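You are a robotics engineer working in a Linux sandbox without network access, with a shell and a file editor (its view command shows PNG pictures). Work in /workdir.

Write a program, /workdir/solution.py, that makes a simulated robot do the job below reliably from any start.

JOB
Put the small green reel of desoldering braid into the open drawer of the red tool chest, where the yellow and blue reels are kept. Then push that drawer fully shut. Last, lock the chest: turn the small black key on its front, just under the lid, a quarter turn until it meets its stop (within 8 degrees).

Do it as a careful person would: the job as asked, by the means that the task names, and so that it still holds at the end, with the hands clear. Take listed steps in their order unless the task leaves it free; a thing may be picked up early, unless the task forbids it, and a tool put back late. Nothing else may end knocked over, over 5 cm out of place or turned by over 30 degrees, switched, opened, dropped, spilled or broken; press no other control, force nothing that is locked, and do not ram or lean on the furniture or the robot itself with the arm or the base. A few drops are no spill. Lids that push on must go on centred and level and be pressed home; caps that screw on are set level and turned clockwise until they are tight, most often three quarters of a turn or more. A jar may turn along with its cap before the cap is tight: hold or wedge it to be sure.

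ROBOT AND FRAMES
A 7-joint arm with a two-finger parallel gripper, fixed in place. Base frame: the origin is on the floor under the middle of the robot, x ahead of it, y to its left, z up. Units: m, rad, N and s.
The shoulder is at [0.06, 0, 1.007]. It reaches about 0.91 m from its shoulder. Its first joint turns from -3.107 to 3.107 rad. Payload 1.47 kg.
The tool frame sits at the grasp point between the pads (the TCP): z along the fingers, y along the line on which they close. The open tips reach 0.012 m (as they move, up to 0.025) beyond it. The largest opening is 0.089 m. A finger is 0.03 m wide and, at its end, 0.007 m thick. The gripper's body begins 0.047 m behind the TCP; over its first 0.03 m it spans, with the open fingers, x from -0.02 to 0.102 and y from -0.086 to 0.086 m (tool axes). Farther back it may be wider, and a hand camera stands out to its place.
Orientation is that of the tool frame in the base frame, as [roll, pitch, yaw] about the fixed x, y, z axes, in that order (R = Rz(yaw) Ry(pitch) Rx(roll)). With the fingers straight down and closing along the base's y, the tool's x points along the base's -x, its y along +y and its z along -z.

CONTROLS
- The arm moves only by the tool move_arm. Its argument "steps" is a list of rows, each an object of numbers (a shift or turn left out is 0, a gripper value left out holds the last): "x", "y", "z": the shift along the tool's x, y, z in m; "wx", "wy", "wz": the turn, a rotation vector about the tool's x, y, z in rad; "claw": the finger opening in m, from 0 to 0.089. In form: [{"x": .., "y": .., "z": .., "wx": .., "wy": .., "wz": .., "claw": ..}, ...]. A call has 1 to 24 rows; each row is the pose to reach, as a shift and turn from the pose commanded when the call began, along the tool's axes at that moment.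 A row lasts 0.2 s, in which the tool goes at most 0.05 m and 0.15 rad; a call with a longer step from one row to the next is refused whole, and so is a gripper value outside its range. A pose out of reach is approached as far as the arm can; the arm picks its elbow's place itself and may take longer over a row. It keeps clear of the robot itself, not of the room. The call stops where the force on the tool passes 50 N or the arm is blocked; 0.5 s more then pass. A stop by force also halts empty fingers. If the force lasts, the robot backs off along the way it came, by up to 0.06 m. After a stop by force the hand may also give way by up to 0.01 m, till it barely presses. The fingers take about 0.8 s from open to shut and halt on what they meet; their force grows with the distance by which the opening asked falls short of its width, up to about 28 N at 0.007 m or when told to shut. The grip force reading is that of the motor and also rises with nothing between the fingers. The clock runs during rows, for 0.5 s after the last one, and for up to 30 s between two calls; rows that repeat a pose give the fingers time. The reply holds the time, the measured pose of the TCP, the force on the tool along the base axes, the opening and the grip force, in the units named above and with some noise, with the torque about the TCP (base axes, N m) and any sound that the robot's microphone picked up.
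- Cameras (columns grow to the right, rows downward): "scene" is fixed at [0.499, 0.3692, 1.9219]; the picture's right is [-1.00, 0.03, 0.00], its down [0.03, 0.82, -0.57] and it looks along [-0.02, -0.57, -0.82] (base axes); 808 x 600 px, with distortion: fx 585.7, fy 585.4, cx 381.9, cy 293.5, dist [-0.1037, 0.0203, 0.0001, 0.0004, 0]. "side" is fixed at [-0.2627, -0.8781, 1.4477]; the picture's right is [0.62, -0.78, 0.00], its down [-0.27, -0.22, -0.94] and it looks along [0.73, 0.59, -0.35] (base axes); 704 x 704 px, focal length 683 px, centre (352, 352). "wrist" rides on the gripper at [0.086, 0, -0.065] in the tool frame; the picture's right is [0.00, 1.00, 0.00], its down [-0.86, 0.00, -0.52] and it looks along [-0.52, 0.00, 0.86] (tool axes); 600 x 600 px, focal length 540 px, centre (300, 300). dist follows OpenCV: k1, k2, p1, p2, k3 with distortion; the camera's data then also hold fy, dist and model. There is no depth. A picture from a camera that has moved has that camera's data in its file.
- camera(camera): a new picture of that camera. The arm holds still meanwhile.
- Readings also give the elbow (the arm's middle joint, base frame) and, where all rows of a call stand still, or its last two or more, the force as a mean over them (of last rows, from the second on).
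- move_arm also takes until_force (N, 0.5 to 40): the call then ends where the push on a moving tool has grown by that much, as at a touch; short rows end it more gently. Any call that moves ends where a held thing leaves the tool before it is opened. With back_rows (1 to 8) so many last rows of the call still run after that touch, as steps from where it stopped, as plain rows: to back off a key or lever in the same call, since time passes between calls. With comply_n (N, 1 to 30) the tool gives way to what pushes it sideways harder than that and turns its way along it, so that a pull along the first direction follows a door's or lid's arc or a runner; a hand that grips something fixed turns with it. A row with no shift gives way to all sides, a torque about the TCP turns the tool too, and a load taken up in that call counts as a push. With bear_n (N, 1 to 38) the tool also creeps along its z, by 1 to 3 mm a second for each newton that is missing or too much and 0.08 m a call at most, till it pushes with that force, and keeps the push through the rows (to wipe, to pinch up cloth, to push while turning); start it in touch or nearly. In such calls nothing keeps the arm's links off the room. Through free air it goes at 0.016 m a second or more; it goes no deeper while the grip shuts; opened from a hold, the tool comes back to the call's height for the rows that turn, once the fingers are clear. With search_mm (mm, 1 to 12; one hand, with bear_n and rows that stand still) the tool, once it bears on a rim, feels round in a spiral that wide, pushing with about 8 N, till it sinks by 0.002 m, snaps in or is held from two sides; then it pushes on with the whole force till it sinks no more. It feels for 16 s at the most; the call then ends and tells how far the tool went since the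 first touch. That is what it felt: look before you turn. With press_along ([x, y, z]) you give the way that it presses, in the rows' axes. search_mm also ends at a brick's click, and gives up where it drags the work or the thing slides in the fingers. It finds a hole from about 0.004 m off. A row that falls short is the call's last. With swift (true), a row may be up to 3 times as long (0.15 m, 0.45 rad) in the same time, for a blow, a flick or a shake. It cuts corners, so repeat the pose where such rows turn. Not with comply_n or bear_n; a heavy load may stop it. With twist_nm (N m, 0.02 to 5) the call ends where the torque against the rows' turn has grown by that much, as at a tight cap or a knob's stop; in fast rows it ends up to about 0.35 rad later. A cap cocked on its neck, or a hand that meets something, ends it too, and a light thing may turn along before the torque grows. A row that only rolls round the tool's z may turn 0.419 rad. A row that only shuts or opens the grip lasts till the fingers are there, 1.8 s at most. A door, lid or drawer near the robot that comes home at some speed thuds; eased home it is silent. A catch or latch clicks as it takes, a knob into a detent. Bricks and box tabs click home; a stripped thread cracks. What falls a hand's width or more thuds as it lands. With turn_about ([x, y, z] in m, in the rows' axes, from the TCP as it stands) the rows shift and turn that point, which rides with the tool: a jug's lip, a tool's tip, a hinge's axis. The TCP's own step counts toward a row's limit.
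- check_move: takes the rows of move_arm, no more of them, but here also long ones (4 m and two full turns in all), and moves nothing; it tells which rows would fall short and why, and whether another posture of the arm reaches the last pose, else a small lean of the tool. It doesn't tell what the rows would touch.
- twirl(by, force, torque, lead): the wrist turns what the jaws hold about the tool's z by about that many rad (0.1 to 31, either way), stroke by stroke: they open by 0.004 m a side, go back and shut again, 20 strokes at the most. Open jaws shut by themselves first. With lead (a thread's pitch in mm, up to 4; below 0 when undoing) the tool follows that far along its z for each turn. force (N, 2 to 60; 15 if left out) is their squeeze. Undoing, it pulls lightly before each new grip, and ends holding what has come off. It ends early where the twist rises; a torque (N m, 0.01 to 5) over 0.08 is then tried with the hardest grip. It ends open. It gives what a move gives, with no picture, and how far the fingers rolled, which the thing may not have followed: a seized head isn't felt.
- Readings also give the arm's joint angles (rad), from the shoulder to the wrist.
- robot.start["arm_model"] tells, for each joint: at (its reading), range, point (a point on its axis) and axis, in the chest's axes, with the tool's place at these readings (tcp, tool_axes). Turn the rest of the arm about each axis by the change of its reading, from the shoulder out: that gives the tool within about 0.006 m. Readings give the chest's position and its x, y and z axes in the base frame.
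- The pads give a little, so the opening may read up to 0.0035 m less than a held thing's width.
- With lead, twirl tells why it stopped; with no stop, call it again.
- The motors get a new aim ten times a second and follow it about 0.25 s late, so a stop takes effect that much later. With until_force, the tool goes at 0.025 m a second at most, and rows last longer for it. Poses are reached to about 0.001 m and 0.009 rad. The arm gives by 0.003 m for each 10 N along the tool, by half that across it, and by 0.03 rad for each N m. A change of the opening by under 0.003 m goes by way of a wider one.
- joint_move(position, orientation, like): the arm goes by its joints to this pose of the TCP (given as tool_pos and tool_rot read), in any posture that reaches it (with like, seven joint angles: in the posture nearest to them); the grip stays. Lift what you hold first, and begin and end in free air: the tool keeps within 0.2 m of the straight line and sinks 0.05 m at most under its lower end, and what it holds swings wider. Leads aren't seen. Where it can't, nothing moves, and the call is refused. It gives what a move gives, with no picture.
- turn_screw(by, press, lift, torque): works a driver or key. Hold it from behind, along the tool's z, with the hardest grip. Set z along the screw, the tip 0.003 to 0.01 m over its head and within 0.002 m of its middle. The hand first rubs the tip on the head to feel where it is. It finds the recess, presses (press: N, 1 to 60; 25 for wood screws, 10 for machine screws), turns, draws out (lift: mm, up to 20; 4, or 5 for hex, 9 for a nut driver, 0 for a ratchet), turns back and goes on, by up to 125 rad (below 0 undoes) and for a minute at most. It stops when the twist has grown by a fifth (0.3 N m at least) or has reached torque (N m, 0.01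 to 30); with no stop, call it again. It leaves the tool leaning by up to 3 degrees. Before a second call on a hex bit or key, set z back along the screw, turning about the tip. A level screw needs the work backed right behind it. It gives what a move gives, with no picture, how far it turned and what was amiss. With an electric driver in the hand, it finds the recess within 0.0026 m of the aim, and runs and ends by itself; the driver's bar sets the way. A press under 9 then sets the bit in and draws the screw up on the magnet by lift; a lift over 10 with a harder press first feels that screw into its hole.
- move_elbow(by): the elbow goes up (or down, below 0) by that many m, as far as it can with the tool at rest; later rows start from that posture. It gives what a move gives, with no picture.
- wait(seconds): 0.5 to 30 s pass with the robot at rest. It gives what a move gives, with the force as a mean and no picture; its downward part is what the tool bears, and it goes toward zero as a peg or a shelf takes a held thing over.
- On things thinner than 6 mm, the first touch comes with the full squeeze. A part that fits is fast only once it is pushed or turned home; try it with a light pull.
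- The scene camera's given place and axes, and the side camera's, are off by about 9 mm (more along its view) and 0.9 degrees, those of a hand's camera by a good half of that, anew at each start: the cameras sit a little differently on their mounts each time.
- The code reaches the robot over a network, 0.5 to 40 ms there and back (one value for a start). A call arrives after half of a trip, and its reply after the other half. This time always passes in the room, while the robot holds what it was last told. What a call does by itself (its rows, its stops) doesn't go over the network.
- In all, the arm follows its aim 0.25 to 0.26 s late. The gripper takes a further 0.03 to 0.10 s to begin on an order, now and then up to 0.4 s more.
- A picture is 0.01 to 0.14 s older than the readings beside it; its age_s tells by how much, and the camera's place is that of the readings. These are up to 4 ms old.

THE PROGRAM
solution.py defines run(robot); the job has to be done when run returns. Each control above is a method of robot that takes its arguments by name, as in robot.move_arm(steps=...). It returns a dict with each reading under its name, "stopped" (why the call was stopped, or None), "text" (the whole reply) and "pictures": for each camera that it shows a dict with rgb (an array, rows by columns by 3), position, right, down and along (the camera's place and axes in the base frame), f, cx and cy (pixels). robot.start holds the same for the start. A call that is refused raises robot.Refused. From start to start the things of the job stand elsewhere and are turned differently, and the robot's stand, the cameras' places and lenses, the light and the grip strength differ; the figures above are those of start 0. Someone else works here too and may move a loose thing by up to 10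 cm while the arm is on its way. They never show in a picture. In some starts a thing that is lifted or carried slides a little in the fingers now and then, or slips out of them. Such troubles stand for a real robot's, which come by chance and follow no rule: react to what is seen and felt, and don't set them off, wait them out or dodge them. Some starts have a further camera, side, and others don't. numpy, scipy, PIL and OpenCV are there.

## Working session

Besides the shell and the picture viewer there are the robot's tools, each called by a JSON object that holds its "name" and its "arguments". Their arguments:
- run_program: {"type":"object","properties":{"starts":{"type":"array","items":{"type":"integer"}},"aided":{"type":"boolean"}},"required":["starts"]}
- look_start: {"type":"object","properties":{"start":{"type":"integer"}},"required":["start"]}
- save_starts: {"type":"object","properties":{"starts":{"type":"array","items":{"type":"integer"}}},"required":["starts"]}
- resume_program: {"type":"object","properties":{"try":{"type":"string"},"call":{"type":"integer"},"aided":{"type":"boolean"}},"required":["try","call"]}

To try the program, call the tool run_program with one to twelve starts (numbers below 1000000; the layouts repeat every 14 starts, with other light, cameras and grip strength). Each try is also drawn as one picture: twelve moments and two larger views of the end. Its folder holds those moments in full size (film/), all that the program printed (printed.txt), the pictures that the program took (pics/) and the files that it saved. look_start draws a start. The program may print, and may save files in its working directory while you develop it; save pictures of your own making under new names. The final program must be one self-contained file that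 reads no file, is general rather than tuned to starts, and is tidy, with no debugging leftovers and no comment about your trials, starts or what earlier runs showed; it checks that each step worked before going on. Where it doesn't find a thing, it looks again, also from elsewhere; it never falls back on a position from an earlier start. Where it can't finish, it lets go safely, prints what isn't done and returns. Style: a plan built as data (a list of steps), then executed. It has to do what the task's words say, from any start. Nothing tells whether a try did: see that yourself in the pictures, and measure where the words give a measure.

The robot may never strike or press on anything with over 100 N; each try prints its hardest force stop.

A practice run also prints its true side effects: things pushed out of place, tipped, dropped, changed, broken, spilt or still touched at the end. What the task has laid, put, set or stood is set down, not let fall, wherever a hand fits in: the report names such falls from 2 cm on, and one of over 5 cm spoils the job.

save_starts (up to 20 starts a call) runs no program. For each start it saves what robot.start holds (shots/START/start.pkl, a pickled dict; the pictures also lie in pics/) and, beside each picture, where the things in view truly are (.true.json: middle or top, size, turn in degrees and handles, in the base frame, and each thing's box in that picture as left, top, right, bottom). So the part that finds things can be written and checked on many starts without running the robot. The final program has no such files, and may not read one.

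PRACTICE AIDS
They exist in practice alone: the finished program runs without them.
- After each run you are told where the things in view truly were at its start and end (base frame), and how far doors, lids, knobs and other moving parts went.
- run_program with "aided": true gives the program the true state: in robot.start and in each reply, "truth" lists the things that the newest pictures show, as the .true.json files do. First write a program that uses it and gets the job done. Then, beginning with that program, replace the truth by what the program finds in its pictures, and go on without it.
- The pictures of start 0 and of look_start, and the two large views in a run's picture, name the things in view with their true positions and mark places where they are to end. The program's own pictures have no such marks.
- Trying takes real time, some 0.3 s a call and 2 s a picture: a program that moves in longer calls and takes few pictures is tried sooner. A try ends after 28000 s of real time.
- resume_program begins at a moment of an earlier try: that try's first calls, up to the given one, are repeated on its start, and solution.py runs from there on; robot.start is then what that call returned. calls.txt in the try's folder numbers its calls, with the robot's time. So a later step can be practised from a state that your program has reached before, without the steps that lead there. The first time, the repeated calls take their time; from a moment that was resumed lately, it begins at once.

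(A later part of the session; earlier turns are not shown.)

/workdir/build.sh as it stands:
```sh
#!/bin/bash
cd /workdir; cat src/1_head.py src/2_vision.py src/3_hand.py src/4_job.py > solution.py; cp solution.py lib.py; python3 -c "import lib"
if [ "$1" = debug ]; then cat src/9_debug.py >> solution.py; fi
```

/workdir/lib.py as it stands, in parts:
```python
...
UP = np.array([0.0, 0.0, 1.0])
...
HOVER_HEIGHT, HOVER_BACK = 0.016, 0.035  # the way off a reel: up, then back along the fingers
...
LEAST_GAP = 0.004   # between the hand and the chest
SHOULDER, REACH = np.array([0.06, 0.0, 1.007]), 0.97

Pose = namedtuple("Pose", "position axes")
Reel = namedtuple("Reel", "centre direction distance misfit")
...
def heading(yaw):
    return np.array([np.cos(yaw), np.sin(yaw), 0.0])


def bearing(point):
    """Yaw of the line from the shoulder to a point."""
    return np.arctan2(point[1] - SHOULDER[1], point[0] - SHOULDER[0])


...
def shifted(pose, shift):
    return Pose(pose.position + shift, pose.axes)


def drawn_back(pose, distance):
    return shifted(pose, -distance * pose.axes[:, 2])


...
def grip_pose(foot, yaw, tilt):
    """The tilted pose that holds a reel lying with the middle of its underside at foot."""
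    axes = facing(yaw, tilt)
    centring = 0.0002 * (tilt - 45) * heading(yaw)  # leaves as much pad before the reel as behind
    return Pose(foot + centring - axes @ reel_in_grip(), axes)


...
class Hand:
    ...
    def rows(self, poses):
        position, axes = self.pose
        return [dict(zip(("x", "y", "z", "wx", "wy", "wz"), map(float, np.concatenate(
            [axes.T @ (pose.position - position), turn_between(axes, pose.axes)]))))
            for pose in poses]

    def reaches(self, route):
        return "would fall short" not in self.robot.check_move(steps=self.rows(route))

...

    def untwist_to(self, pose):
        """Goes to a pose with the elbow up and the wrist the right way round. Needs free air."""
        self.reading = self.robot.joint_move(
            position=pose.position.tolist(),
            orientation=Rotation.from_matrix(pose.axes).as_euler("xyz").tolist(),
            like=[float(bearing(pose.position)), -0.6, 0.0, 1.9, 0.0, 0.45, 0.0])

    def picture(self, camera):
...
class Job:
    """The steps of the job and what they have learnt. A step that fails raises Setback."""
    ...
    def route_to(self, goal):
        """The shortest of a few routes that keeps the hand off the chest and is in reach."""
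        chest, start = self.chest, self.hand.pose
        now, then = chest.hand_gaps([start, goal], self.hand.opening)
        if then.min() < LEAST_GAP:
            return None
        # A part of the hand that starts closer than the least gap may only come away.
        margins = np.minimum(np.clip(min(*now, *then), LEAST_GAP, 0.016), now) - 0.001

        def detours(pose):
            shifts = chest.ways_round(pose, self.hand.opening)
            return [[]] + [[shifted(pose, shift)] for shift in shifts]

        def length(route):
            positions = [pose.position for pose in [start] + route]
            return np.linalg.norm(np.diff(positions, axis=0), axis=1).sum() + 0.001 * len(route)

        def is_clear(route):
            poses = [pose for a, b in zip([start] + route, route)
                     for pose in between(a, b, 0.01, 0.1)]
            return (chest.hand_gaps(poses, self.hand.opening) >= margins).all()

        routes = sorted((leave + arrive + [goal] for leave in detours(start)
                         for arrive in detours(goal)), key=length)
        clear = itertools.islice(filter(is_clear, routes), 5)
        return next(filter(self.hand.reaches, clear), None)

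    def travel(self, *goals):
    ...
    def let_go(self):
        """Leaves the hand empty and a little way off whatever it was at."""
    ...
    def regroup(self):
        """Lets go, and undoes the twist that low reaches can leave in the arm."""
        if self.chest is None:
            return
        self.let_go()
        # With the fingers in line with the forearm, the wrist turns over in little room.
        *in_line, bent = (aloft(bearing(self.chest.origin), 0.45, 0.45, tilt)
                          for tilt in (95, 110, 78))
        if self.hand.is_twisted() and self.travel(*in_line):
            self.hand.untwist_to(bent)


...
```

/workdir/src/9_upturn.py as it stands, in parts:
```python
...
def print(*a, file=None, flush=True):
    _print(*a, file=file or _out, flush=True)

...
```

```bash
cd /workdir; cp final_candidate_3.py solution.py; python3 - <<'EOF'
import re,ast,glob,collections,numpy as np
best=collections.defaultdict(list)
for f in glob.glob('runs/*/log.txt'):
    for line in open(f):
        m=re.search(r"'joint angles': (\[.*?\])",line)
        if not m: continue
        j=ast.literal_eval(m.group(1))
        who=re.search(r"\} (\S+)",line)
        who=who.group(1) if who else '?'
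        key='travel' if 'travel' in who else [w for w in who.split('<') if w not in('go','follow','move','feel','grip','carry','attempt','_plain_run')][:1]
        p=ast.literal_eval(re.search(r"'tool_pos': (\[.*?\])",line).group(1))
        best[str(key)].append((j[3],f.split('/')[1],tuple(np.round(p,2).tolist())))
for k,v in best.items():
    v.sort()
    if v[0][0]<1.0: print(k,len(v),v[:3], 'n<0.8:',sum(x[0]<0.8 for x in v))
v=best['travel']; print(sorted({(x[2],round(x[0],1)) for x in v if x[0]<0.9})[:40])
EOF
```

```text
['roll_to'] 105 [(0.365, '008_start6', (0.46, -0.39, 1.44)), (0.457, '008_start6', (0.45, -0.33, 1.47)), (0.742, '008_start1', (0.32, 0.22, 1.34))] n<0.8: 14
travel 1648 [(0.363, '037_start0', (0.4, -0.7, 1.11)), (0.386, '036_start0', (0.4, -0.7, 1.11)), (0.405, '028_start204', (-0.08, -0.76, 1.11))] n<0.8: 29
['find_reel'] 431 [(0.421, '024_start204', (0.29, -0.59, 1.05)), (0.771, '024_start206', (0.54, -0.19, 1.19)), (0.813, '012_start102', (0.81, -0.2, 0.95))] n<0.8: 2
['pick_reel'] 1988 [(0.363, '037_start0', (0.4, -0.7, 1.11)), (0.368, '008_start8', (-0.0, -0.85, 0.97)), (0.386, '036_start0', (0.4, -0.7, 1.11))] n<0.8: 39
['carry_reel'] 153 [(0.393, '024_start204', (0.29, -0.58, 1.05)), (0.396, '024_start204', (0.29, -0.58, 1.05)), (0.4, '024_start204', (0.29, -0.58, 1.06))] n<0.8: 29
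['set_reel_down'] 260 [(0.848, '024_start206', (0.58, -0.08, 1.19)), (0.904, '010_start13', (0.57, -0.03, 1.19)), (1.089, '024_start206', (0.58, -0.08, 1.16))] n<0.8: 0
['check_reel_stowed'] 76 [(0.848, '024_start206', (0.58, -0.08, 1.19)), (0.904, '010_start13', (0.57, -0.03, 1.19)), (1.098, '023_start208', (0.46, 0.28, 1.19))] n<0.8: 0
['shut_drawer'] 325 [(0.719, '024_start206', (0.52, -0.03, 1.29)), (0.766, '010_start13', (0.52, 0.02, 1.29)), (0.997, '023_start208', (0.39, 0.27, 1.29))] n<0.8: 2
['let_go'] 110 [(0.386, '008_start8', (-0.0, -0.85, 0.97)), (0.391, '008_start8', (-0.0, -0.85, 0.97)), (0.391, '008_start8', (-0.0, -0.85, 0.98))] n<0.8: 6
['back_off'] 8 [(0.648, '008_start8', (-0.0, -0.85, 0.93)), (0.677, '008_start8', (-0.0, -0.85, 0.93)), (0.679, '008_start8', (-0.0, -0.85, 0.93))] n<0.8: 3
['_scatter'] 295 [(0.401, '024_start202', (0.22, -0.58, 1.13)), (0.642, '028_start211', (0.57, -0.21, 1.16)), (0.81, '023_start208', (0.55, 0.11, 1.19))] n<0.8: 2
['find_chest'] 5 [(0.386, '008_start6', (0.46, -0.38, 1.44)), (0.487, '008_start6', (0.45, -0.33, 1.47)), (1.529, '008_start6', (0.29, 0.24, 1.46))] n<0.8: 2
[((-0.08, -0.76, 1.11), 0.4), ((-0.06, -0.77, 1.11), 0.5), ((-0.01, -0.76, 1.1), 0.9), ((-0.0, -0.85, 0.97), 0.4), ((-0.0, -0.85, 0.97), 0.6), ((-0.0, -0.85, 0.98), 0.6), ((0.01, -0.77, 1.11), 0.6), ((0.01, -0.77, 1.11), 0.7), ((0.01, -0.75, 1.11), 0.8), ((0.01, -0.75, 1.11), 0.9), ((0.09, -0.77, 1.11), 0.6), ((0.09, -0.76, 1.1), 0.8), ((0.09, -0.76, 1.11), 0.8), ((0.27, -0.55, 1.1), 0.8), ((0.27, -0.55, 1.11), 0.8), ((0.27, -0.55, 1.11), 0.9), ((0.28, -0.55, 1.1), 0.9), ((0.28, -0.55, 1.11), 0.6), ((0.28, -0.55, 1.11), 0.8), ((0.28, -0.55, 1.11), 0.9), ((0.4, -0.7, 1.11), 0.4), ((0.4, -0.7, 1.11), 0.5), ((0.41, -0.47, 1.39), 0.8), ((0.46, -0.64, 1.11),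 0.9), ((0.47, -0.65, 1.11), 0.7), ((0.47, -0.64, 1.1), 0.7), ((0.47, 0.45, 1.39), 0.7), ((0.52, -0.03, 1.29), 0.7), ((0.52, 0.02, 1.29), 0.8), ((0.54, -0.19, 1.19), 0.8), ((0.76, -0.28, 1.11), 0.9), ((0.81, -0.2, 0.97), 0.7)]
```

```bash
cd /workdir; python3 - <<'EOF'
def rep(a,b):
    global s
    assert s.count(a)==1,(a,s.count(a))
    s=s.replace(a,b)
p='src/3_hand.py'; s=open(p).read()
rep('''    def untwist_to(self, pose):
        """Goes to a pose with the elbow up and the wrist the right way round. Needs free air."""
        self.reading = self.robot.joint_move(
            position=pose.position.tolist(),
            orientation=Rotation.from_matrix(pose.axes).as_euler("xyz").tolist(),
            like=[float(bearing(pose.position)), -0.6, 0.0, 1.9, 0.0, 0.45, 0.0])
''','''    def go_by_joints(self, pose, like):
        self.reading = self.robot.joint_move(
            position=pose.position.tolist(), like=like,
            orientation=Rotation.from_matrix(pose.axes).as_euler("xyz").tolist())

    def untwist_to(self, pose):
        """Goes to a pose with the elbow up and the wrist the right way round. Needs free air."""
        self.go_by_joints(pose, [float(bearing(pose.position)), -0.6, 0.0, 1.9, 0.0, 0.45, 0.0])

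    def unlock_elbow(self):
        """An arm stretched past straight cannot draw in along a line; by its joints it can."""
        joints, pose = self.reading["joint angles"], self.pose
        if joints[3] < ELBOW_STRAIGHT + 0.05:
            nearer = shifted(pose, 0.02 * UP - 0.04 * heading(bearing(pose.position)))
            self.go_by_joints(nearer, [*joints[:3], ELBOW_STRAIGHT + 0.6, *joints[4:]])
''')
open(p,'w').write(s)
p='src/1_head.py'; s=open(p).read()
rep('''SHOULDER, REACH = np.array([0.06, 0.0, 1.007]), 0.97
''','''SHOULDER, REACH = np.array([0.06, 0.0, 1.007]), 0.97
ELBOW_STRAIGHT = 0.40  # the fourth joint's angle with the arm at full stretch
''')
open(p,'w').write(s)
p='src/4_job.py'; s=open(p).read()
rep('''        return next(filter(self.hand.reaches, clear), None)
''','''        beyond = shifted(goal, 0.025 * heading(bearing(goal.position)))  # keeps the elbow bent
        return next((route for route in clear if self.hand.reaches([*route, beyond])), None)
''')
rep('''        """Lets go, and undoes the twist that low reaches can leave in the arm."""
        if self.chest is None:
            return
        self.let_go()
''','''        """Lets go, and undoes the stretch or twist that far and low reaches leave in the arm."""
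        if self.chest is None:
            return
        self.let_go()
        self.hand.unlock_elbow()
''')
open(p,'w').write(s)
EOF
cat > src/9_reach.py <<'EOF'

def run(robot):
    job = Job(robot); hand = job.hand
    print("pose", np.round(hand.pose.position, 3), "joints", hand.reading["joint angles"])
    hand.unlock_elbow()
    print("pose", np.round(hand.pose.position, 3), "joints", hand.reading["joint angles"], hand.reading["text"][:300])
    foot = np.array([0.474, -0.674, 0.9005])
    for tilt, swing in ((30, 0), (46, 0), (60, 0)):
        yaw = bearing(foot) + np.radians(swing)
        grasp = grip_pose(foot, yaw, tilt)
        low = shifted(grasp, HOVER_HEIGHT * UP)
        high = drawn_back(low, HOVER_BACK)
        beyond = shifted(low, 0.015 * heading(bearing(foot)))
        text = robot.check_move(steps=hand.rows([high, beyond, grasp]))["text"]
        print(tilt, swing, text[:200].replace("\n", " | "))
EOF
./build.sh && cat src/9_reach.py >> solution.py; awk 'length>100' lib.py
```

```text
(no output)
```

{"name": "resume_program", "arguments": {"try": "040_start407", "call": 24}}

```text
start 407: the program ran to its end; ended at 30 s after 4 calls; force stops 0; side effects: none; picture: runs/042_start407/film.png
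truly, at the start (base frame, m): desoldering braid middle [0.474, -0.674, 0.905], turned -8.0 degrees; inside of the tool chest braid drawer top [0.701, 0.047, 1.114], turned -90.0 degrees; tool chest braid drawer middle [0.672, 0.047, 1.122], slid to 0.15 (shut 0.0, open 0.212); tool chest lock key middle [0.693, -0.003, 1.231], turned to 0.0 degrees (shut 0.0, open 90.0); desoldering braid middle [0.65, 0.13, 1.119], turned -96.0 degrees; desoldering braid middle [0.654, 0.047, 1.119], turned -80.0 degrees
truly, at the end (base frame, m): desoldering braid middle [0.474, -0.674, 0.905], turned -8.0 degrees; inside of the tool chest braid drawer top [0.701, 0.047, 1.114], turned -90.0 degrees; tool chest braid drawer middle [0.672, 0.047, 1.122], slid to 0.15 (shut 0.0, open 0.212); tool chest lock key middle [0.693, -0.003, 1.231], turned to 0.0 degrees (shut 0.0, open 90.0); antistatic tray middle [0.735, -0.64, 0.912], turned -89.0 degrees; heat sink middle [0.745, -0.455, 0.91], turned -75.0 degrees
truly, parts that move: tool chest braid drawer slides from 0 (shut) to 212 (open) mm: 150 at the start, 150 to 150 on the way, 150 at the end; tool chest lock key turns from 0 (shut) to 90 (open) degrees: 0 at the start, 0 to 0 on the way, 0 at the end
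pose [ 0.476 -0.658  1.106] joints [-0.897, 0.995, -0.569, 0.377, 0.536, 1.292, -0.094]
pose [ 0.454 -0.624  1.126] joints [-0.593, 0.691, -0.789, 0.967, 0.593, 1.119, -0.234] clock: 30.4
tool_pos: [0.454, -0.6241, 1.126]
tool_rot: [-3.136, -0.532, -1.009]
wrist_force: [-0.1, 0.2, 0.2]
wrist_torque: [0.01, -0.03, -0.04]
grip_width: 0.06
grasp_force: 0.0
joint angles: [-0.593, 0.691, -0.789, 0.967, 0.593, 1.119, -0.234]
elbow: [0.2178, -0.1507, 1.2095]
chest position: [0.0
30 0 every row is in reach
46 0 every row is in reach
60 0 every row is in reach
```

```bash
cd /workdir && ./build.sh && cp solution.py final_candidate_4.py && md5sum solution.py final_candidate_3.py && wc -l solution.py && diff final_candidate_3.py solution.py
```

```text
270aa855581f870d9802129fafd07814  solution.py
0b70222fe7af0f7ad67e7f17767528e9  final_candidate_3.py
1201 solution.py
49a50
> ELBOW_STRAIGHT = 0.40  # the fourth joint's angle with the arm at full stretch
637a639,643
>     def go_by_joints(self, pose, like):
>         self.reading = self.robot.joint_move(
>             position=pose.position.tolist(), like=like,
>             orientation=Rotation.from_matrix(pose.axes).as_euler("xyz").tolist())
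> 
640,643c646,653
<         self.reading = self.robot.joint_move(
<             position=pose.position.tolist(),
<             orientation=Rotation.from_matrix(pose.axes).as_euler("xyz").tolist(),
<             like=[float(bearing(pose.position)), -0.6, 0.0, 1.9, 0.0, 0.45, 0.0])
---
>         self.go_by_joints(pose, [float(bearing(pose.position)), -0.6, 0.0, 1.9, 0.0, 0.45, 0.0])
> 
>     def unlock_elbow(self):
>         """An arm stretched past straight cannot draw in along a line; by its joints it can."""
>         joints, pose = self.reading["joint angles"], self.pose
>         if joints[3] < ELBOW_STRAIGHT + 0.05:
>             nearer = shifted(pose, 0.02 * UP - 0.04 * heading(bearing(pose.position)))
>             self.go_by_joints(nearer, [*joints[:3], ELBOW_STRAIGHT + 0.6, *joints[4:]])
701c711,712
<         return next(filter(self.hand.reaches, clear), None)
---
>         beyond = shifted(goal, 0.025 * heading(bearing(goal.position)))  # keeps the elbow bent
>         return next((route for route in clear if self.hand.reaches([*route, beyond])), None)
1128c1139
<         """Lets go, and undoes the twist that low reaches can leave in the arm."""
---
>         """Lets go, and undoes the stretch or twist that far and low reaches leave in the arm."""
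1131a1143
>         self.hand.unlock_elbow()
```

```bash
cd /workdir && sed -n 1,420p solution.py
```

```text
"""Put the green braid reel into the open drawer of the red tool chest, shut it and lock it.

The fixed cameras tell roughly where the chest and the reel are. The hand camera, whose mount
is calibrated on the chest, tells exactly. Every contact is made slowly and ended by force.
"""
import copy
import itertools
from collections import Counter, namedtuple

import cv2
import numpy as np
from scipy.optimize import least_squares
from scipy.spatial import cKDTree
from scipy.spatial.transform import Rotation
from scipy.stats import siegelslopes

UP = np.array([0.0, 0.0, 1.0])
BENCH_HEIGHT = 0.90  # a first guess; the hand camera measures it

# The chest in its own frame, from the middle of the lock: u inward, v to the left, w up.
# Boxes are (lowest corner, highest corner).
BODY = ((0.0, -0.387, -0.331), (0.290, 0.207, 0.069))
PULLS = ((-0.019, -0.370, -0.272), (0.0, 0.190, -0.028))
LID_LIP = ((-0.012, -0.140, 0.018), (0.0, -0.040, 0.030))
KEY = ((-0.037, -0.003, -0.013), (0.0, 0.003, 0.013))
KEY_BOW = ((-0.035, -0.0018, -0.0107), (-0.0155, 0.0018, 0.0107))
COLLAR_RADIUS, COLLAR_U = 0.0095, -0.003
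DRAWER_V, DRAWER_WALL = (-0.0805, 0.1805), 0.0085
DRAWER_UNDERSIDE, DRAWER_FLOOR, DRAWER_RIM = -0.128, -0.117, -0.080
# With the drawer shut: the face of its pull, its red rim and the inside of its front.
PULL_U, RIM_U, INSIDE_U = -0.018, 0.0055, 0.0165
PULL_W = -0.088
BESIDE_DRAWER = (-0.14, DRAWER_V[0] - 0.125, BODY[0][2])  # a place on the bench, in the open

REEL_RADIUS, REEL_HEIGHT = 0.023, 0.011
REEL_COLOUR_RADIUS = 0.0219  # of the patch that it shows, whose rim is in shade

# The hand, in the tool frame.
CAMERA_PLACE = np.array([0.086, 0.0, -0.065])
CAMERA_AXIS = np.array([-0.517, 0.0, 0.856])
FINGER_HALF_WIDTH = 0.015
WIDE_OPEN, AROUND_REEL, OFF_REEL, AROUND_KEY = 0.089, 0.060, 0.054, 0.022
ON_REEL, ON_KEY = (0.040, 0.050), (0.001, 0.008)  # openings that mean a good hold
STILL_ON_REEL = (0.008, 0.050)  # a reel that has slid down hangs by its narrower top
HOVER_HEIGHT, HOVER_BACK = 0.016, 0.035  # the way off a reel: up, then back along the fingers
OFF_KEY_U = -0.085  # where the TCP stands to look at the key
ON_KEY_U = -0.014   # where the finger tips stand to hold it
LEAST_GAP = 0.004   # between the hand and the chest
SHOULDER, REACH = np.array([0.06, 0.0, 1.007]), 0.97
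ELBOW_STRAIGHT = 0.40  # the fourth joint's angle with the arm at full stretch

Pose = namedtuple("Pose", "position axes")
Reel = namedtuple("Reel", "centre direction distance misfit")


class Setback(Exception):
    """A step did not work out."""


def require(condition, reason):
    if not condition:
        raise Setback(reason)


# ---------------------------------------------------------------- geometry

def unit(vectors):
    return vectors / np.linalg.norm(vectors, axis=-1, keepdims=True)


def heading(yaw):
    return np.array([np.cos(yaw), np.sin(yaw), 0.0])


def bearing(point):
    """Yaw of the line from the shoulder to a point."""
    return np.arctan2(point[1] - SHOULDER[1], point[0] - SHOULDER[0])


def turned(rotvec):
    return Rotation.from_rotvec(rotvec).as_matrix()


def turn_between(axes, other):
    """Rotation vector from one orientation to another, along the first one's axes."""
    return Rotation.from_matrix(axes.T @ other).as_rotvec()


def facing(yaw, tilt, roll=0.0):
    """Tool axes with the fingers raised from straight down toward yaw and the camera on top.

    yaw is in rad; tilt and roll (about the fingers) are in degrees.
    """
    sin, cos = np.sin(np.radians(tilt)), np.cos(np.radians(tilt))
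    z = sin * heading(yaw) - cos * UP
    x = cos * heading(yaw) + sin * UP
    return np.column_stack([x, np.cross(z, x), z]) @ turned([0, 0, np.radians(roll)])


def shifted(pose, shift):
    return Pose(pose.position + shift, pose.axes)


def drawn_back(pose, distance):
    return shifted(pose, -distance * pose.axes[:, 2])


def between(start, end, step, turn):
    """Poses on the straight way from start (left out) to end, at most step and turn apart."""
    shift, rotvec = end.position - start.position, turn_between(start.axes, end.axes)
    count = int(np.ceil(max(np.linalg.norm(shift) / step, np.linalg.norm(rotvec) / turn, 1)))
    return [Pose(start.position + part * shift, start.axes @ turned(part * rotvec))
            for part in np.arange(1, count + 1) / count]


def box_corners(box):
    return np.array(list(itertools.product(*zip(*box))))


def tip_reach(opening):
    """How far the finger tips stand beyond the TCP."""
    return np.interp(opening, [0, 0.03, 0.046, 0.06, 0.075, 0.089],
                     [0.0244, 0.0250, 0.0235, 0.0213, 0.0174, 0.0123])


def hand_shape(opening):
    """The hand and wrist as spheres in the tool frame: rows of x, y, z, radius."""
    tip, inner = tip_reach(opening), opening / 2
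    spheres = [(*CAMERA_PLACE, 0.022), (0.06, 0, -0.10, 0.012), (-0.045, 0, -0.122, 0.03)]
    spheres += [(0, 0, z, 0.05) for z in (-0.16, -0.20, -0.24, -0.27)]
    for side in (-1, 1):
        spheres += [(0, side * (inner + 0.026), tip - 0.068, 0.018),
                    (0, side * 0.03, -0.072, 0.027), (0, side * 0.02, -0.11, 0.036)]
        for back, x in itertools.product(np.arange(6) * 0.01, (-1, 0, 1)):
            outer = inner + 0.007 + 0.42 * back
            spheres.append((x * FINGER_HALF_WIDTH, side * outer, tip - back, 0))
    return np.array(spheres)


def reel_in_grip():
    """Where the reel's foot belongs, in the tool frame: at the fingers' lower corners."""
    return np.array([-FINGER_HALF_WIDTH, 0, tip_reach(2 * REEL_RADIUS)])


def grip_pose(foot, yaw, tilt):
    """The tilted pose that holds a reel lying with the middle of its underside at foot."""
    axes = facing(yaw, tilt)
    centring = 0.0002 * (tilt - 45) * heading(yaw)  # leaves as much pad before the reel as behind
    return Pose(foot + centring - axes @ reel_in_grip(), axes)


def aloft(yaw, out, up, tilt):
    """A pose in free air, so far out from the shoulder and above it."""
    return Pose(SHOULDER + out * heading(yaw) + up * UP, facing(yaw, tilt))


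def camera_pose(target, distance, axes):
    """The pose from which the hand camera looks straight at a target."""
    return Pose(target - axes @ (CAMERA_PLACE + distance * CAMERA_AXIS), axes)


class Chest:
    """Where the tool chest stands and how far its drawer is open."""

    def __init__(self, origin, yaw, opening=0.0):
        self.origin, self.yaw, self.opening = np.array(origin), yaw, opening

    @property
    def axes(self):
        return turned([0, 0, self.yaw])

    @property
    def bench(self):
        return self.origin[2] + BODY[0][2]

    @property
    def floor(self):
        return self.origin[2] + DRAWER_FLOOR

    def point(self, u, v, w):
        return self.origin + np.stack(np.broadcast_arrays(u, v, w), -1) @ self.axes.T

    def local(self, points):
        return (points - self.origin) @ self.axes

    def over_drawer(self, points):
        u, v, _ = self.local(points).T
        return (u > -self.opening) & (u < 0.1) & (v > DRAWER_V[0]) & (v < DRAWER_V[1])

    def in_drawer(self, point):
        return self.over_drawer(point) and point[2] > self.floor

    def solids(self):
        """Boxes that the hand keeps off: the chest, and the drawer's walls and underside."""
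        right, left = DRAWER_V
        low = (-self.opening, right - DRAWER_WALL, DRAWER_UNDERSIDE)
        high = (0.0, left + DRAWER_WALL, DRAWER_RIM)
        return np.array([
            BODY, PULLS, LID_LIP, KEY,
            ((PULL_U - self.opening, *low[1:]), (INSIDE_U - self.opening, *high[1:])),
            (low, (0.0, right, DRAWER_RIM)),
            ((low[0], left, low[2]), high),
            (low, (*high[:2], DRAWER_UNDERSIDE))])

    def gap(self, points):
        """How far points are from the chest."""
        points = self.local(points)
        return np.min([np.linalg.norm(points - np.clip(points, low, high), axis=-1)
                       for low, high in self.solids()], axis=0)

    def hand_gaps(self, poses, opening):
        """For each pose, how far each part of the hand is from the chest."""
        shape = hand_shape(opening)
        centres = np.array([pose.position + shape[:, :3] @ pose.axes.T for pose in poses])
        return self.gap(centres) - shape[:, 3]

    def clearance(self, poses, opening):
        return self.hand_gaps(poses, opening).min(axis=1)

    def ways_round(self, pose, opening):
        """Shifts that take the whole hand above, before or beside the open drawer."""
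        shape = hand_shape(opening)
        centres = self.local(pose.position + shape[:, :3] @ pose.axes.T)
        front, left = (centres[:, :2] + shape[:, 3:]).max(0) + 0.02
        up = max(0.0, self.origin[2] - pose.position[2]) * UP
        back = min(0.0, PULL_U - self.opening - front) * self.axes[:, 0]
        right = min(0.0, DRAWER_V[0] - DRAWER_WALL - left) * self.axes[:, 1]
        shifts = np.unique([up, back, right, up + back], axis=0)
        return shifts[shifts.any(axis=1)]

    def hides(self, point, pose):
        """Whether the chest stands between a point and the hand camera."""
        eye = pose.position + pose.axes @ CAMERA_PLACE
        return self.gap(np.linspace(eye, point, 40)[:-6]).min() < 0.015


# ---------------------------------------------------------------- vision

class View:
    """A picture with its camera. Pixel coordinates are those of the array."""

    def __init__(self, picture):
        self.rgb = cv2.GaussianBlur(picture["rgb"].astype(np.float32), (0, 0), 0.7)
        self.given_position = np.array(picture["position"], float)
        self.given_axes = Rotation.from_matrix(np.column_stack(
            [picture["right"], picture["down"], picture["along"]])).as_matrix()
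        self.position, self.axes = self.given_position, self.given_axes
        self.f = picture["f"]
        self.lens = np.array([[self.f, 0, picture["cx"] - 0.5],
                              [0, picture.get("fy", self.f), picture["cy"] - 0.5], [0, 0, 1]])
        self.dist = np.array(picture.get("dist", np.zeros(5)), float)

    def mounted(self, error):
        """The same view with the camera shifted and turned along its own axes."""
        view = copy.copy(self)
        view.position = self.given_position + self.given_axes @ error[:3]
        view.axes = self.given_axes @ turned(error[3:])
        return view

    def rays(self, pixels):
        flat = cv2.undistortPoints(np.array(pixels, float).reshape(-1, 1, 2), self.lens, self.dist)
        return unit(np.insert(flat[:, 0], 2, 1, axis=1)) @ self.axes.T

    def project(self, points):
        seen = (points - self.position) @ self.axes
        x, y = np.moveaxis(seen[..., :2] / np.maximum(seen[..., 2:], 1e-3), -1, 0)
        k1, k2, p1, p2, k3 = self.dist
        r2 = x * x + y * y
        radial = 1 + r2 * (k1 + r2 * (k2 + r2 * k3))
        bent = np.stack([x * radial + 2 * p1 * x * y + p2 * (r2 + 2 * x * x),
                         y * radial + 2 * p2 * x * y + p1 * (r2 + 2 * y * y)], -1)
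        return bent * np.diag(self.lens)[:2] + self.lens[:2, 2]

    def colours_at(self, points):
        """The colours that a grid of points in space shows; black outside the picture."""
        pixels = np.clip(self.project(points), -9, 9999).astype(np.float32)
        return cv2.remap(self.rgb, pixels, None, cv2.INTER_LINEAR)

    def at_height(self, rays, height):
        """Where rays meet a level plane."""
        return self.position + rays * (height - self.position[2]) / np.minimum(rays[..., 2:], -1e-3)


def excess(rgb, colour):
    """By how much the channels of a colour exceed the others."""
    own = {"red": [0], "green": [1], "blue": [2], "yellow": [0, 1]}[colour]
    others = [channel for channel in range(3) if channel not in own]
    return rgb[..., own].min(-1) - rgb[..., others].max(-1)


def purity(rgb, colour):
    return excess(rgb, colour) / (rgb.max(-1) + 20)


def colour_mask(rgb, colour):
    least = {"red": 0.27, "green": 0.11, "blue": 0.25, "yellow": 0.45}[colour]
    return (purity(rgb, colour) > least).astype(np.uint8)


def chest_evidence(view):
    """Rays through and around the largest red patch: (place, rays, which are red), or None."""
    mask = colour_mask(view.rgb, "red")
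    joined = cv2.morphologyEx(mask, cv2.MORPH_CLOSE, np.ones((9, 9)))
    count, labels, stats, _ = cv2.connectedComponentsWithStats(joined)
    if count < 2 or stats[1:, cv2.CC_STAT_AREA].max() < 0.015 * mask.size:
        return None
    patch = 1 + stats[1:, cv2.CC_STAT_AREA].argmax()
    rows, columns = np.mgrid[2:mask.shape[0]:8, 2:mask.shape[1]:8].reshape(2, -1)
    red = (labels[rows, columns] == patch) & (mask[rows, columns] > 0)
    return view.position, view.rays(np.column_stack([columns, rows])), red


def outline_score(chest, evidence):
    """How well the chest's box covers the red patches and nothing else; 1 at best."""
    low, high = np.array(BODY)
    scores = []
    for position, rays, red in evidence:
        eye, along = chest.local(position), (rays @ chest.axes + 1e-9).T
        first, second = (low - eye)[:, None] / along, (high - eye)[:, None] / along
        enter, leave = np.minimum(first, second).max(0), np.maximum(first, second).min(0)
        hit = (enter < leave) & (enter > 0)
        u, _, w = eye[:, None] + enter * along
        on_drawers = (u < low[0] + 1e-4) & (w < PULLS[1][2])
        wrong = np.where(on_drawers, 0.15, 0.7)[hit & ~red].sum()
        scores.append((np.sum(hit & red) - wrong) / red.sum())
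    return np.mean(scores)


def fit_chest(views):
    """The chest's rough place from its red outline in some views, or None."""
    evidence = [found for found in map(chest_evidence, views) if found]
    if not evidence:
        return None
    middle = np.mean(BODY, axis=0) * [1, 1, 0]

    def chest_at(x, y, yaw):
        return Chest([x, y, BENCH_HEIGHT - BODY[0][2]] - turned([0, 0, yaw]) @ middle, yaw)

    def climb(guess, steps):
        best = outline_score(chest_at(*guess), evidence), guess
        for step in steps:
            moves = np.vstack([np.eye(3), -np.eye(3)]) * [step, step, 3 * step]
            while True:
                nearby = max(((outline_score(chest_at(*g), evidence), g) for g in best[1] + moves),
                             key=lambda scored: scored[0])
                if nearby[0] <= best[0]:
                    break
                best = nearby
        return best

    position, rays, red = evidence[0]
    ray = rays[red].mean(0)
    centre = position + ray * (BENCH_HEIGHT + 0.3 - position[2]) / min(ray[2], -0.1)
    guesses = [np.array([*centre[:2], bearing(centre) + turn]) for turn in (-0.7, -0.2, 0.3, 0.8)]
    _, best = max((climb(guess, (0.06, 0.03, 0.015)) for guess in guesses),
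                  key=lambda scored: scored[0])
    score, best = climb(best, (0.008, 0.004, 0.002))
    return chest_at(*best) if score > 0.6 else None


def find_lock(view, chest, window):
    """The ray to the middle of the lock's round collar, sought on the red front, or None."""
    cell = 0.0005
    span = np.arange(-window - 0.016, window + 0.016, cell)
    redness = purity(view.colours_at(chest.point(COLLAR_U, span, span[:, None])), "red")
    radius = np.hypot(*np.mgrid[-30:31, -30:31]) * cell
    disc, ring = radius < 0.8 * COLLAR_RADIUS, (radius > 1.2 * COLLAR_RADIUS) & (radius < 0.015)
    match = cv2.filter2D(redness, -1, ring / ring.sum() - disc / disc.sum())[32:-32, 32:-32]
    row, column = np.unravel_index(match.argmax(), match.shape)
    if match[row, column] < 0.25:
        return None

    circle = np.array([span[column + 32], span[row + 32], COLLAR_RADIUS])
    angles, radii = np.radians(np.arange(0, 360, 4))[:, None], np.arange(0.006, 0.014, 0.0001)
    for _ in range(2):
        v, w = circle[0] + radii * np.cos(angles), circle[1] + radii * np.sin(angles)
        redness = purity(view.colours_at(chest.point(COLLAR_U, v, w)), "red")
        inside, outside = redness[:, :12].mean(1), redness[:, -12:].mean(1)
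        clean = np.flatnonzero((outside - inside > 0.25) & (outside > 0.8 * np.median(outside)))
        if len(clean) < 40:
            return None
        edge = (redness > ((inside + outside) / 2)[:, None]).argmax(1)[clean]
        v, w = v[clean, edge], w[clean, edge]
        fit = least_squares(lambda c: np.hypot(v - c[0], w - c[1]) - c[2], circle,
                            loss="cauchy", f_scale=0.0002, x_scale=0.001)
        circle = fit.x
    if np.median(np.abs(fit.fun)) > 0.0005 or abs(circle[2] / COLLAR_RADIUS - 1) > 0.25:
        return None
    return unit(chest.point(COLLAR_U, *circle[:2]) - view.position)


def search_lock(view, chest):
    """As find_lock, for a chest whose place is known only roughly."""
    for depth in sorted(np.arange(-0.15, 0.16, 0.025), key=abs):
        ray = find_lock(view, Chest(chest.point(depth, 0, 0), chest.yaw), 0.12)
        if ray is not None:
            return ray
    return None


def find_drawer_rim(view, chest):
    """Points on the thin red rim between the open drawer's dark inside and its pull, or None."""
    cell = 0.0005
    u, v = np.arange(-0.26, -0.03, cell), np.arange(DRAWER_V[0] + 0.01, DRAWER_V[1] - 0.01, 0.004)
    rgb = view.colours_at(chest.point(u[:, None], v, DRAWER_RIM))
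    redness = cv2.GaussianBlur(purity(rgb, "red"), (1, 0), 0, sigmaY=2)
    ridge = redness - np.maximum(np.roll(redness, 16, 0), np.roll(redness, -16, 0))
    peak, columns = ridge.argmax(0), np.arange(len(v))
    found = ridge[peak, columns] > 0.15
    if found.sum() < len(v) / 3:
        return None
    near = np.abs(np.arange(len(u))[:, None] - peak) < 10
    weight = np.clip(ridge - 0.5 * ridge.max(0), 0, None) * near + 1e-12
    u, v = (u @ weight / weight.sum(0))[found], v[found]
    on_line = np.abs(np.polyval(tuple(siegelslopes(u, v)), v) - u) < 0.0015
    if on_line.sum() < len(columns) / 3:
        return None
    return chest.point(u[on_line], v[on_line], DRAWER_RIM)
```

{"name": "run_program", "arguments": {"starts": [500,501,502,503,504,505,506,507,508,509,510,511]}}

```text
start 500: the program ran to its end; ended at 166 s after 129 calls; force stops 0; side effects: none; picture: runs/043_start500/film.png
truly, at the start (base frame, m): desoldering braid middle [0.436, -0.619, 0.905], turned -95.0 degrees; inside of the tool chest braid drawer top [0.65, -0.003, 1.114], turned -90.0 degrees; tool chest braid drawer middle [0.622, -0.003, 1.122], slid to 0.15 (shut 0.0, open 0.212); tool chest lock key middle [0.643, -0.053, 1.231], turned to 0.0 degrees (shut 0.0, open 90.0); desoldering braid middle [0.604, -0.003, 1.119], turned -80.0 degrees; desoldering braid middle [0.601, 0.079, 1.119], turned -96.0 degrees
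truly, at the end (base frame, m): desoldering braid middle [0.722, -0.079, 1.119], turned 16.0 degrees; tool chest braid drawer middle [0.772, -0.003, 1.122], slid to -0.0 (shut 0.0, open 0.212); tool chest lock key middle [0.643, -0.053, 1.231], turned to 90.0 degrees (shut 0.0, open 90.0); tool chest tweezers drawer middle [0.772, -0.003, 1.171], slid to 0.0 (shut 0.0, open 0.212); desoldering braid middle [0.754, -0.003, 1.119], turned -80.0 degrees; tool chest lid middle [0.804, -0.143, 1.29], turned to -0.0 degrees (shut 0.0, open 95.0); desoldering braid middle [0.75, 0.079, 1.119], turned -96.0 degrees; tool chest drivers drawer middle [0.769, -0.143, 1.067], slid to 0.0 (shut 0.0, open 0.212); tool chest flux drawer middle [0.772, -0.284, 1.171], slid to 0.0 (shut 0.0, open 0.212); desoldering braid middle [0.849, 0.0, 1.119], turned -84.0 degrees; tool chest stubs drawer middle [0.772, -0.284, 1.122], slid to 0.0 (shut 0.0, open 0.212); tool chest boards drawer middle [0.769, -0.143, 1.006], slid to 0.0 (shut 0.0, open 0.212); desoldering braid middle [0.849, 0.084, 1.119], turned -91.0 degrees; flux pen middle [0.484, 0.129, 0.908], turned -10.0 degrees; tool chest spools drawer middle [0.768, -0.143, 0.941], slid to 0.0 (shut 0.0, open 0.212); brass standoff middle [0.6, 0.14, 0.913], turned -90.0 degrees
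truly, parts that move: tool chest braid drawer slides from 0 (shut) to 212 (open) mm: 150 at the start, -0 to 150 on the way, -0 at the end; tool chest lock key turns from 0 (shut) to 90 (open) degrees: 0 at the start, 0 to 90 on the way, 90 at the end; tool chest lid turns from 0 (shut) to 95 (open) degrees: -0 at the start, -0 to -0 on the way, -0 at the end; tool chest tweezers drawer slides from 0 (shut) to 212 (open) mm: 0 at the start, 0 to 0 on the way, 0 at the end; tool chest drivers drawer slides from 0 (shut) to 212 (open) mm: 0 at the start, 0 to 0 on the way, 0 at the end; tool chest flux drawer slides from 0 (shut) to 212 (open) mm: 0 at the start, 0 to 0 on the way, 0 at the end; tool chest boards drawer slides from 0 (shut) to 212 (open) mm: 0 at the start, 0 to 0 on the way, 0 at the end; tool chest stubs drawer slides from 0 (shut) to 212 (open) mm: 0 at the start, 0 to 0 on the way, 0 at the end
The chest's lock is at [ 0.66  -0.054  1.231] m; its drawer is open by 0.151 m.
The green reel lies at [ 0.436 -0.62   0.906] m, label up.
Could not carry the reel to the drawer: the reel slipped out of the fingers.
The green reel lies at [ 0.513 -0.259  0.906] m, label up.
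Could not carry the reel to the drawer: the reel slipped out of the fingers.
The green reel lies at [ 0.517 -0.263  0.906] m, label up.
Could not carry the reel to the drawer: the reel slipped out of the fingers.
The green reel lies at [ 0.513 -0.258  0.906] m, label up.
The green reel lies in the drawer.
The drawer is shut.
The key stands at its stop, turned by 90 degrees.
Done: the reel is in the drawer, the drawer is shut and the chest is locked.

start 501: the program ran to its end; ended at 203 s after 162 calls; force stops 0; side effects: none; picture: runs/043_start501/film.png
truly, at the start (base frame, m): desoldering braid middle [0.776, -0.157, 0.905], turned 22.0 degrees; inside of the tool chest braid drawer top [0.532, 0.458, 1.114], turned -45.0 degrees; tool chest braid drawer middle [0.512, 0.438, 1.122], slid to 0.15 (shut 0.0, open 0.212); tool chest lock key middle [0.563, 0.417, 1.231], turned to 0.0 degrees (shut 0.0, open 90.0); desoldering braid middle [0.439, 0.481, 1.119], turned -51.0 degrees; desoldering braid middle [0.5, 0.425, 1.119], turned -35.0 degrees
truly, at the end (base frame, m): desoldering braid middle [0.637, 0.458, 1.119], turned 68.0 degrees; tool chest braid drawer middle [0.618, 0.544, 1.122], slid to -0.0 (shut 0.0, open 0.212); tool chest lock key middle [0.563, 0.417, 1.231], turned to 90.0 degrees (shut 0.0, open 90.0); tool chest tweezers drawer middle [0.618, 0.544, 1.171], slid to 0.0 (shut 0.0, open 0.212); desoldering braid middle [0.605, 0.531, 1.119], turned -35.0 degrees; tool chest lid middle [0.74, 0.468, 1.29], turned to -0.0 degrees (shut 0.0, open 95.0); desoldering braid middle [0.545, 0.587, 1.119], turned -51.0 degrees; tool chest drivers drawer middle [0.716, 0.443, 1.067], slid to 0.0 (shut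 0.0, open 0.212); tool chest flux drawer middle [0.817, 0.346, 1.171], slid to 0.0 (shut 0.0, open 0.212); tool chest stubs drawer middle [0.817, 0.346, 1.122], slid to 0.0 (shut 0.0, open 0.212); tool chest boards drawer middle [0.715, 0.443, 1.006], slid to 0.0 (shut 0.0, open 0.212); flux pen middle [0.321, 0.434, 0.908], turned 35.0 degrees; brass standoff middle [0.396, 0.523, 0.913], turned -45.0 degrees; tool chest spools drawer middle [0.715, 0.443, 0.941], slid to 0.0 (shut 0.0, open 0.212)
truly, parts that move: tool chest braid drawer slides from 0 (shut) to 212 (open) mm: 150 at the start, -0 to 150 on the way, -0 at the end; tool chest lock key turns from 0 (shut) to 90 (open) degrees: 0 at the start, 0 to 90 on the way, 90 at the end; tool chest lid turns from 0 (shut) to 95 (open) degrees: -0 at the start, -0 to -0 on the way, -0 at the end; tool chest tweezers drawer slides from 0 (shut) to 212 (open) mm: 0 at the start, 0 to 0 on the way, 0 at the end; tool chest drivers drawer slides from 0 (shut) to 212 (open) mm: 0 at the start, 0 to 0 on the way, 0 at the end; tool chest flux drawer slides from 0 (shut) to 212 (open) mm: 0 at the start, 0 to 0 on the way, 0 at the end; tool chest stubs drawer slides from 0 (shut) to 212 (open) mm: 0 at the start, 0 to 0 on the way, 0 at the end; tool chest boards drawer slides from 0 (shut) to 212 (open) mm: 0 at the start, 0 to 0 on the way, 0 at the end
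The chest's lock is at [0.573 0.429 1.231] m; its drawer is open by 0.149 m.
The green reel lies at [ 0.774 -0.157  0.906] m, label up.
Could not pick up the reel: the reel slipped out of the fingers.
The green reel lies at [ 0.767 -0.155  0.906] m, label up.
Could not carry the reel to the drawer: the reel slipped out of the fingers.
Could not find the green reel: the arm fell short.
The green reel lies at [0.65  0.096 0.906] m, label up.
Could not pick up the reel: the reel slipped out of the fingers.
The green reel lies at [0.633 0.096 0.906] m, label up.
Could not carry the reel to the drawer: the reel slipped out of the fingers.
The green reel lies at [0.614 0.192 0.906] m, label up.
Could not pick up the reel: the reel slipped out of the fingers.
The green reel lies at [0.592 0.183 0.906] m, label up.
The green reel lies in the drawer.
The drawer is shut.
The key stands at its stop, turned by 90 degrees.
Done: the reel is in the drawer, the drawer is shut and the chest is locked.

start 502: the program ran to its end; ended at 111 s after 75 calls; force stops 0; side effects: none; picture: runs/043_start502/film.png
truly, at the start (base frame, m): desoldering braid middle [0.733, -0.245, 0.905], turned -55.0 degrees; inside of the tool chest braid drawer top [0.462, 0.388, 1.114], turned -45.0 degrees; tool chest braid drawer middle [0.441, 0.367, 1.122], slid to 0.15 (shut 0.0, open 0.212); tool chest lock key middle [0.492, 0.347, 1.231], turned to 0.0 degrees (shut 0.0, open 90.0); desoldering braid middle [0.429, 0.355, 1.119], turned -35.0 degrees; desoldering braid middle [0.368, 0.41, 1.119], turned -51.0 degrees; desoldering braid middle [0.494, 0.424, 1.119], turned -39.0 degrees; tool chest tweezers drawer middle [0.547, 0.474, 1.171], slid to 0.0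 (shut 0.0, open 0.212); tool chest lid middle [0.669, 0.397, 1.29], turned to -0.0 degrees (shut 0.0, open 95.0); tool chest drivers drawer middle [0.645, 0.372, 1.067], slid to 0.0 (shut 0.0, open 0.212); tool chest flux drawer middle [0.746, 0.275, 1.171], slid to 0.0 (shut 0.0, open 0.212)
truly, at the end (base frame, m): desoldering braid middle [0.567, 0.386, 1.119], turned -5.0 degrees; tool chest braid drawer middle [0.547, 0.474, 1.122], slid to -0.0 (shut 0.0, open 0.212); tool chest lock key middle [0.492, 0.347, 1.231], turned to 90.0 degrees (shut 0.0, open 90.0); tool chest tweezers drawer middle [0.547, 0.474, 1.171], slid to 0.0 (shut 0.0, open 0.212); desoldering braid middle [0.535, 0.461, 1.119], turned -35.0 degrees; tool chest lid middle [0.669, 0.397, 1.29], turned to -0.0 degrees (shut 0.0, open 95.0); precision screwdriver middle [0.617, 0.346, 1.065], turned -44.0 degrees; tool chest drivers drawer middle [0.645, 0.372, 1.067], slid to 0.0 (shut 0.0, open 0.212); tool chest flux drawer middle [0.746, 0.275, 1.171], slid to 0.0 (shut 0.0, open 0.212); desoldering braid middle [0.6, 0.53, 1.119], turned -39.0 degrees; tool chest stubs drawer middle [0.746, 0.275, 1.122], slid to 0.0 (shut 0.0, open 0.212); tool chest boards drawer middle [0.645, 0.372, 1.006], slid to 0.0 (shut 0.0, open 0.212); flux pen middle [0.251, 0.363, 0.908], turned 35.0 degrees; brass standoff middle [0.325, 0.453, 0.913], turned -45.0 degrees; tool chest spools drawer middle [0.644, 0.372, 0.941], slid to 0.0 (shut 0.0, open 0.212)
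truly, parts that move: tool chest braid drawer slides from 0 (shut) to 212 (open) mm: 150 at the start, -0 to 150 on the way, -0 at the end; tool chest lock key turns from 0 (shut) to 90 (open) degrees: 0 at the start, 0 to 90 on the way, 90 at the end; tool chest tweezers drawer slides from 0 (shut) to 212 (open) mm: 0 at the start, 0 to 0 on the way, 0 at the end; tool chest lid turns from 0 (shut) to 95 (open) degrees: -0 at the start, -0 to -0 on the way, -0 at the end; tool chest drivers drawer slides from 0 (shut) to 212 (open) mm: 0 at the start, 0 to 0 on the way, 0 at the end; tool chest flux drawer slides from 0 (shut) to 212 (open) mm: 0 at the start, 0 to 0 on the way, 0 at the end; tool chest boards drawer slides from 0 (shut) to 212 (open) mm: 0 at the start, 0 to 0 on the way, 0 at the end; tool chest stubs drawer slides from 0 (shut) to 212 (open) mm: 0 at the start, 0 to 0 on the way, 0 at the end
The chest's lock is at [0.503 0.358 1.231] m; its drawer is open by 0.150 m.
The green reel lies at [ 0.732 -0.245  0.906] m, label up.
The green reel lies in the drawer.
The drawer is shut.
The key stands at its stop, turned by 90 degrees.
Done: the reel is in the drawer, the drawer is shut and the chest is locked.

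start 503: the program ran to its end; ended at 114 s after 76 calls; force stops 0; side effects: none; picture: runs/043_start503/film.png
truly, at the start (base frame, m): desoldering braid middle [0.563, -0.527, 0.905], turned -145.0 degrees; inside of the tool chest braid drawer top [0.651, 0.047, 1.114], turned -90.0 degrees; tool chest braid drawer middle [0.622, 0.047, 1.122], slid to 0.15 (shut 0.0, open 0.212); tool chest lock key middle [0.643, -0.003, 1.231], turned to 0.0 degrees (shut 0.0, open 90.0)
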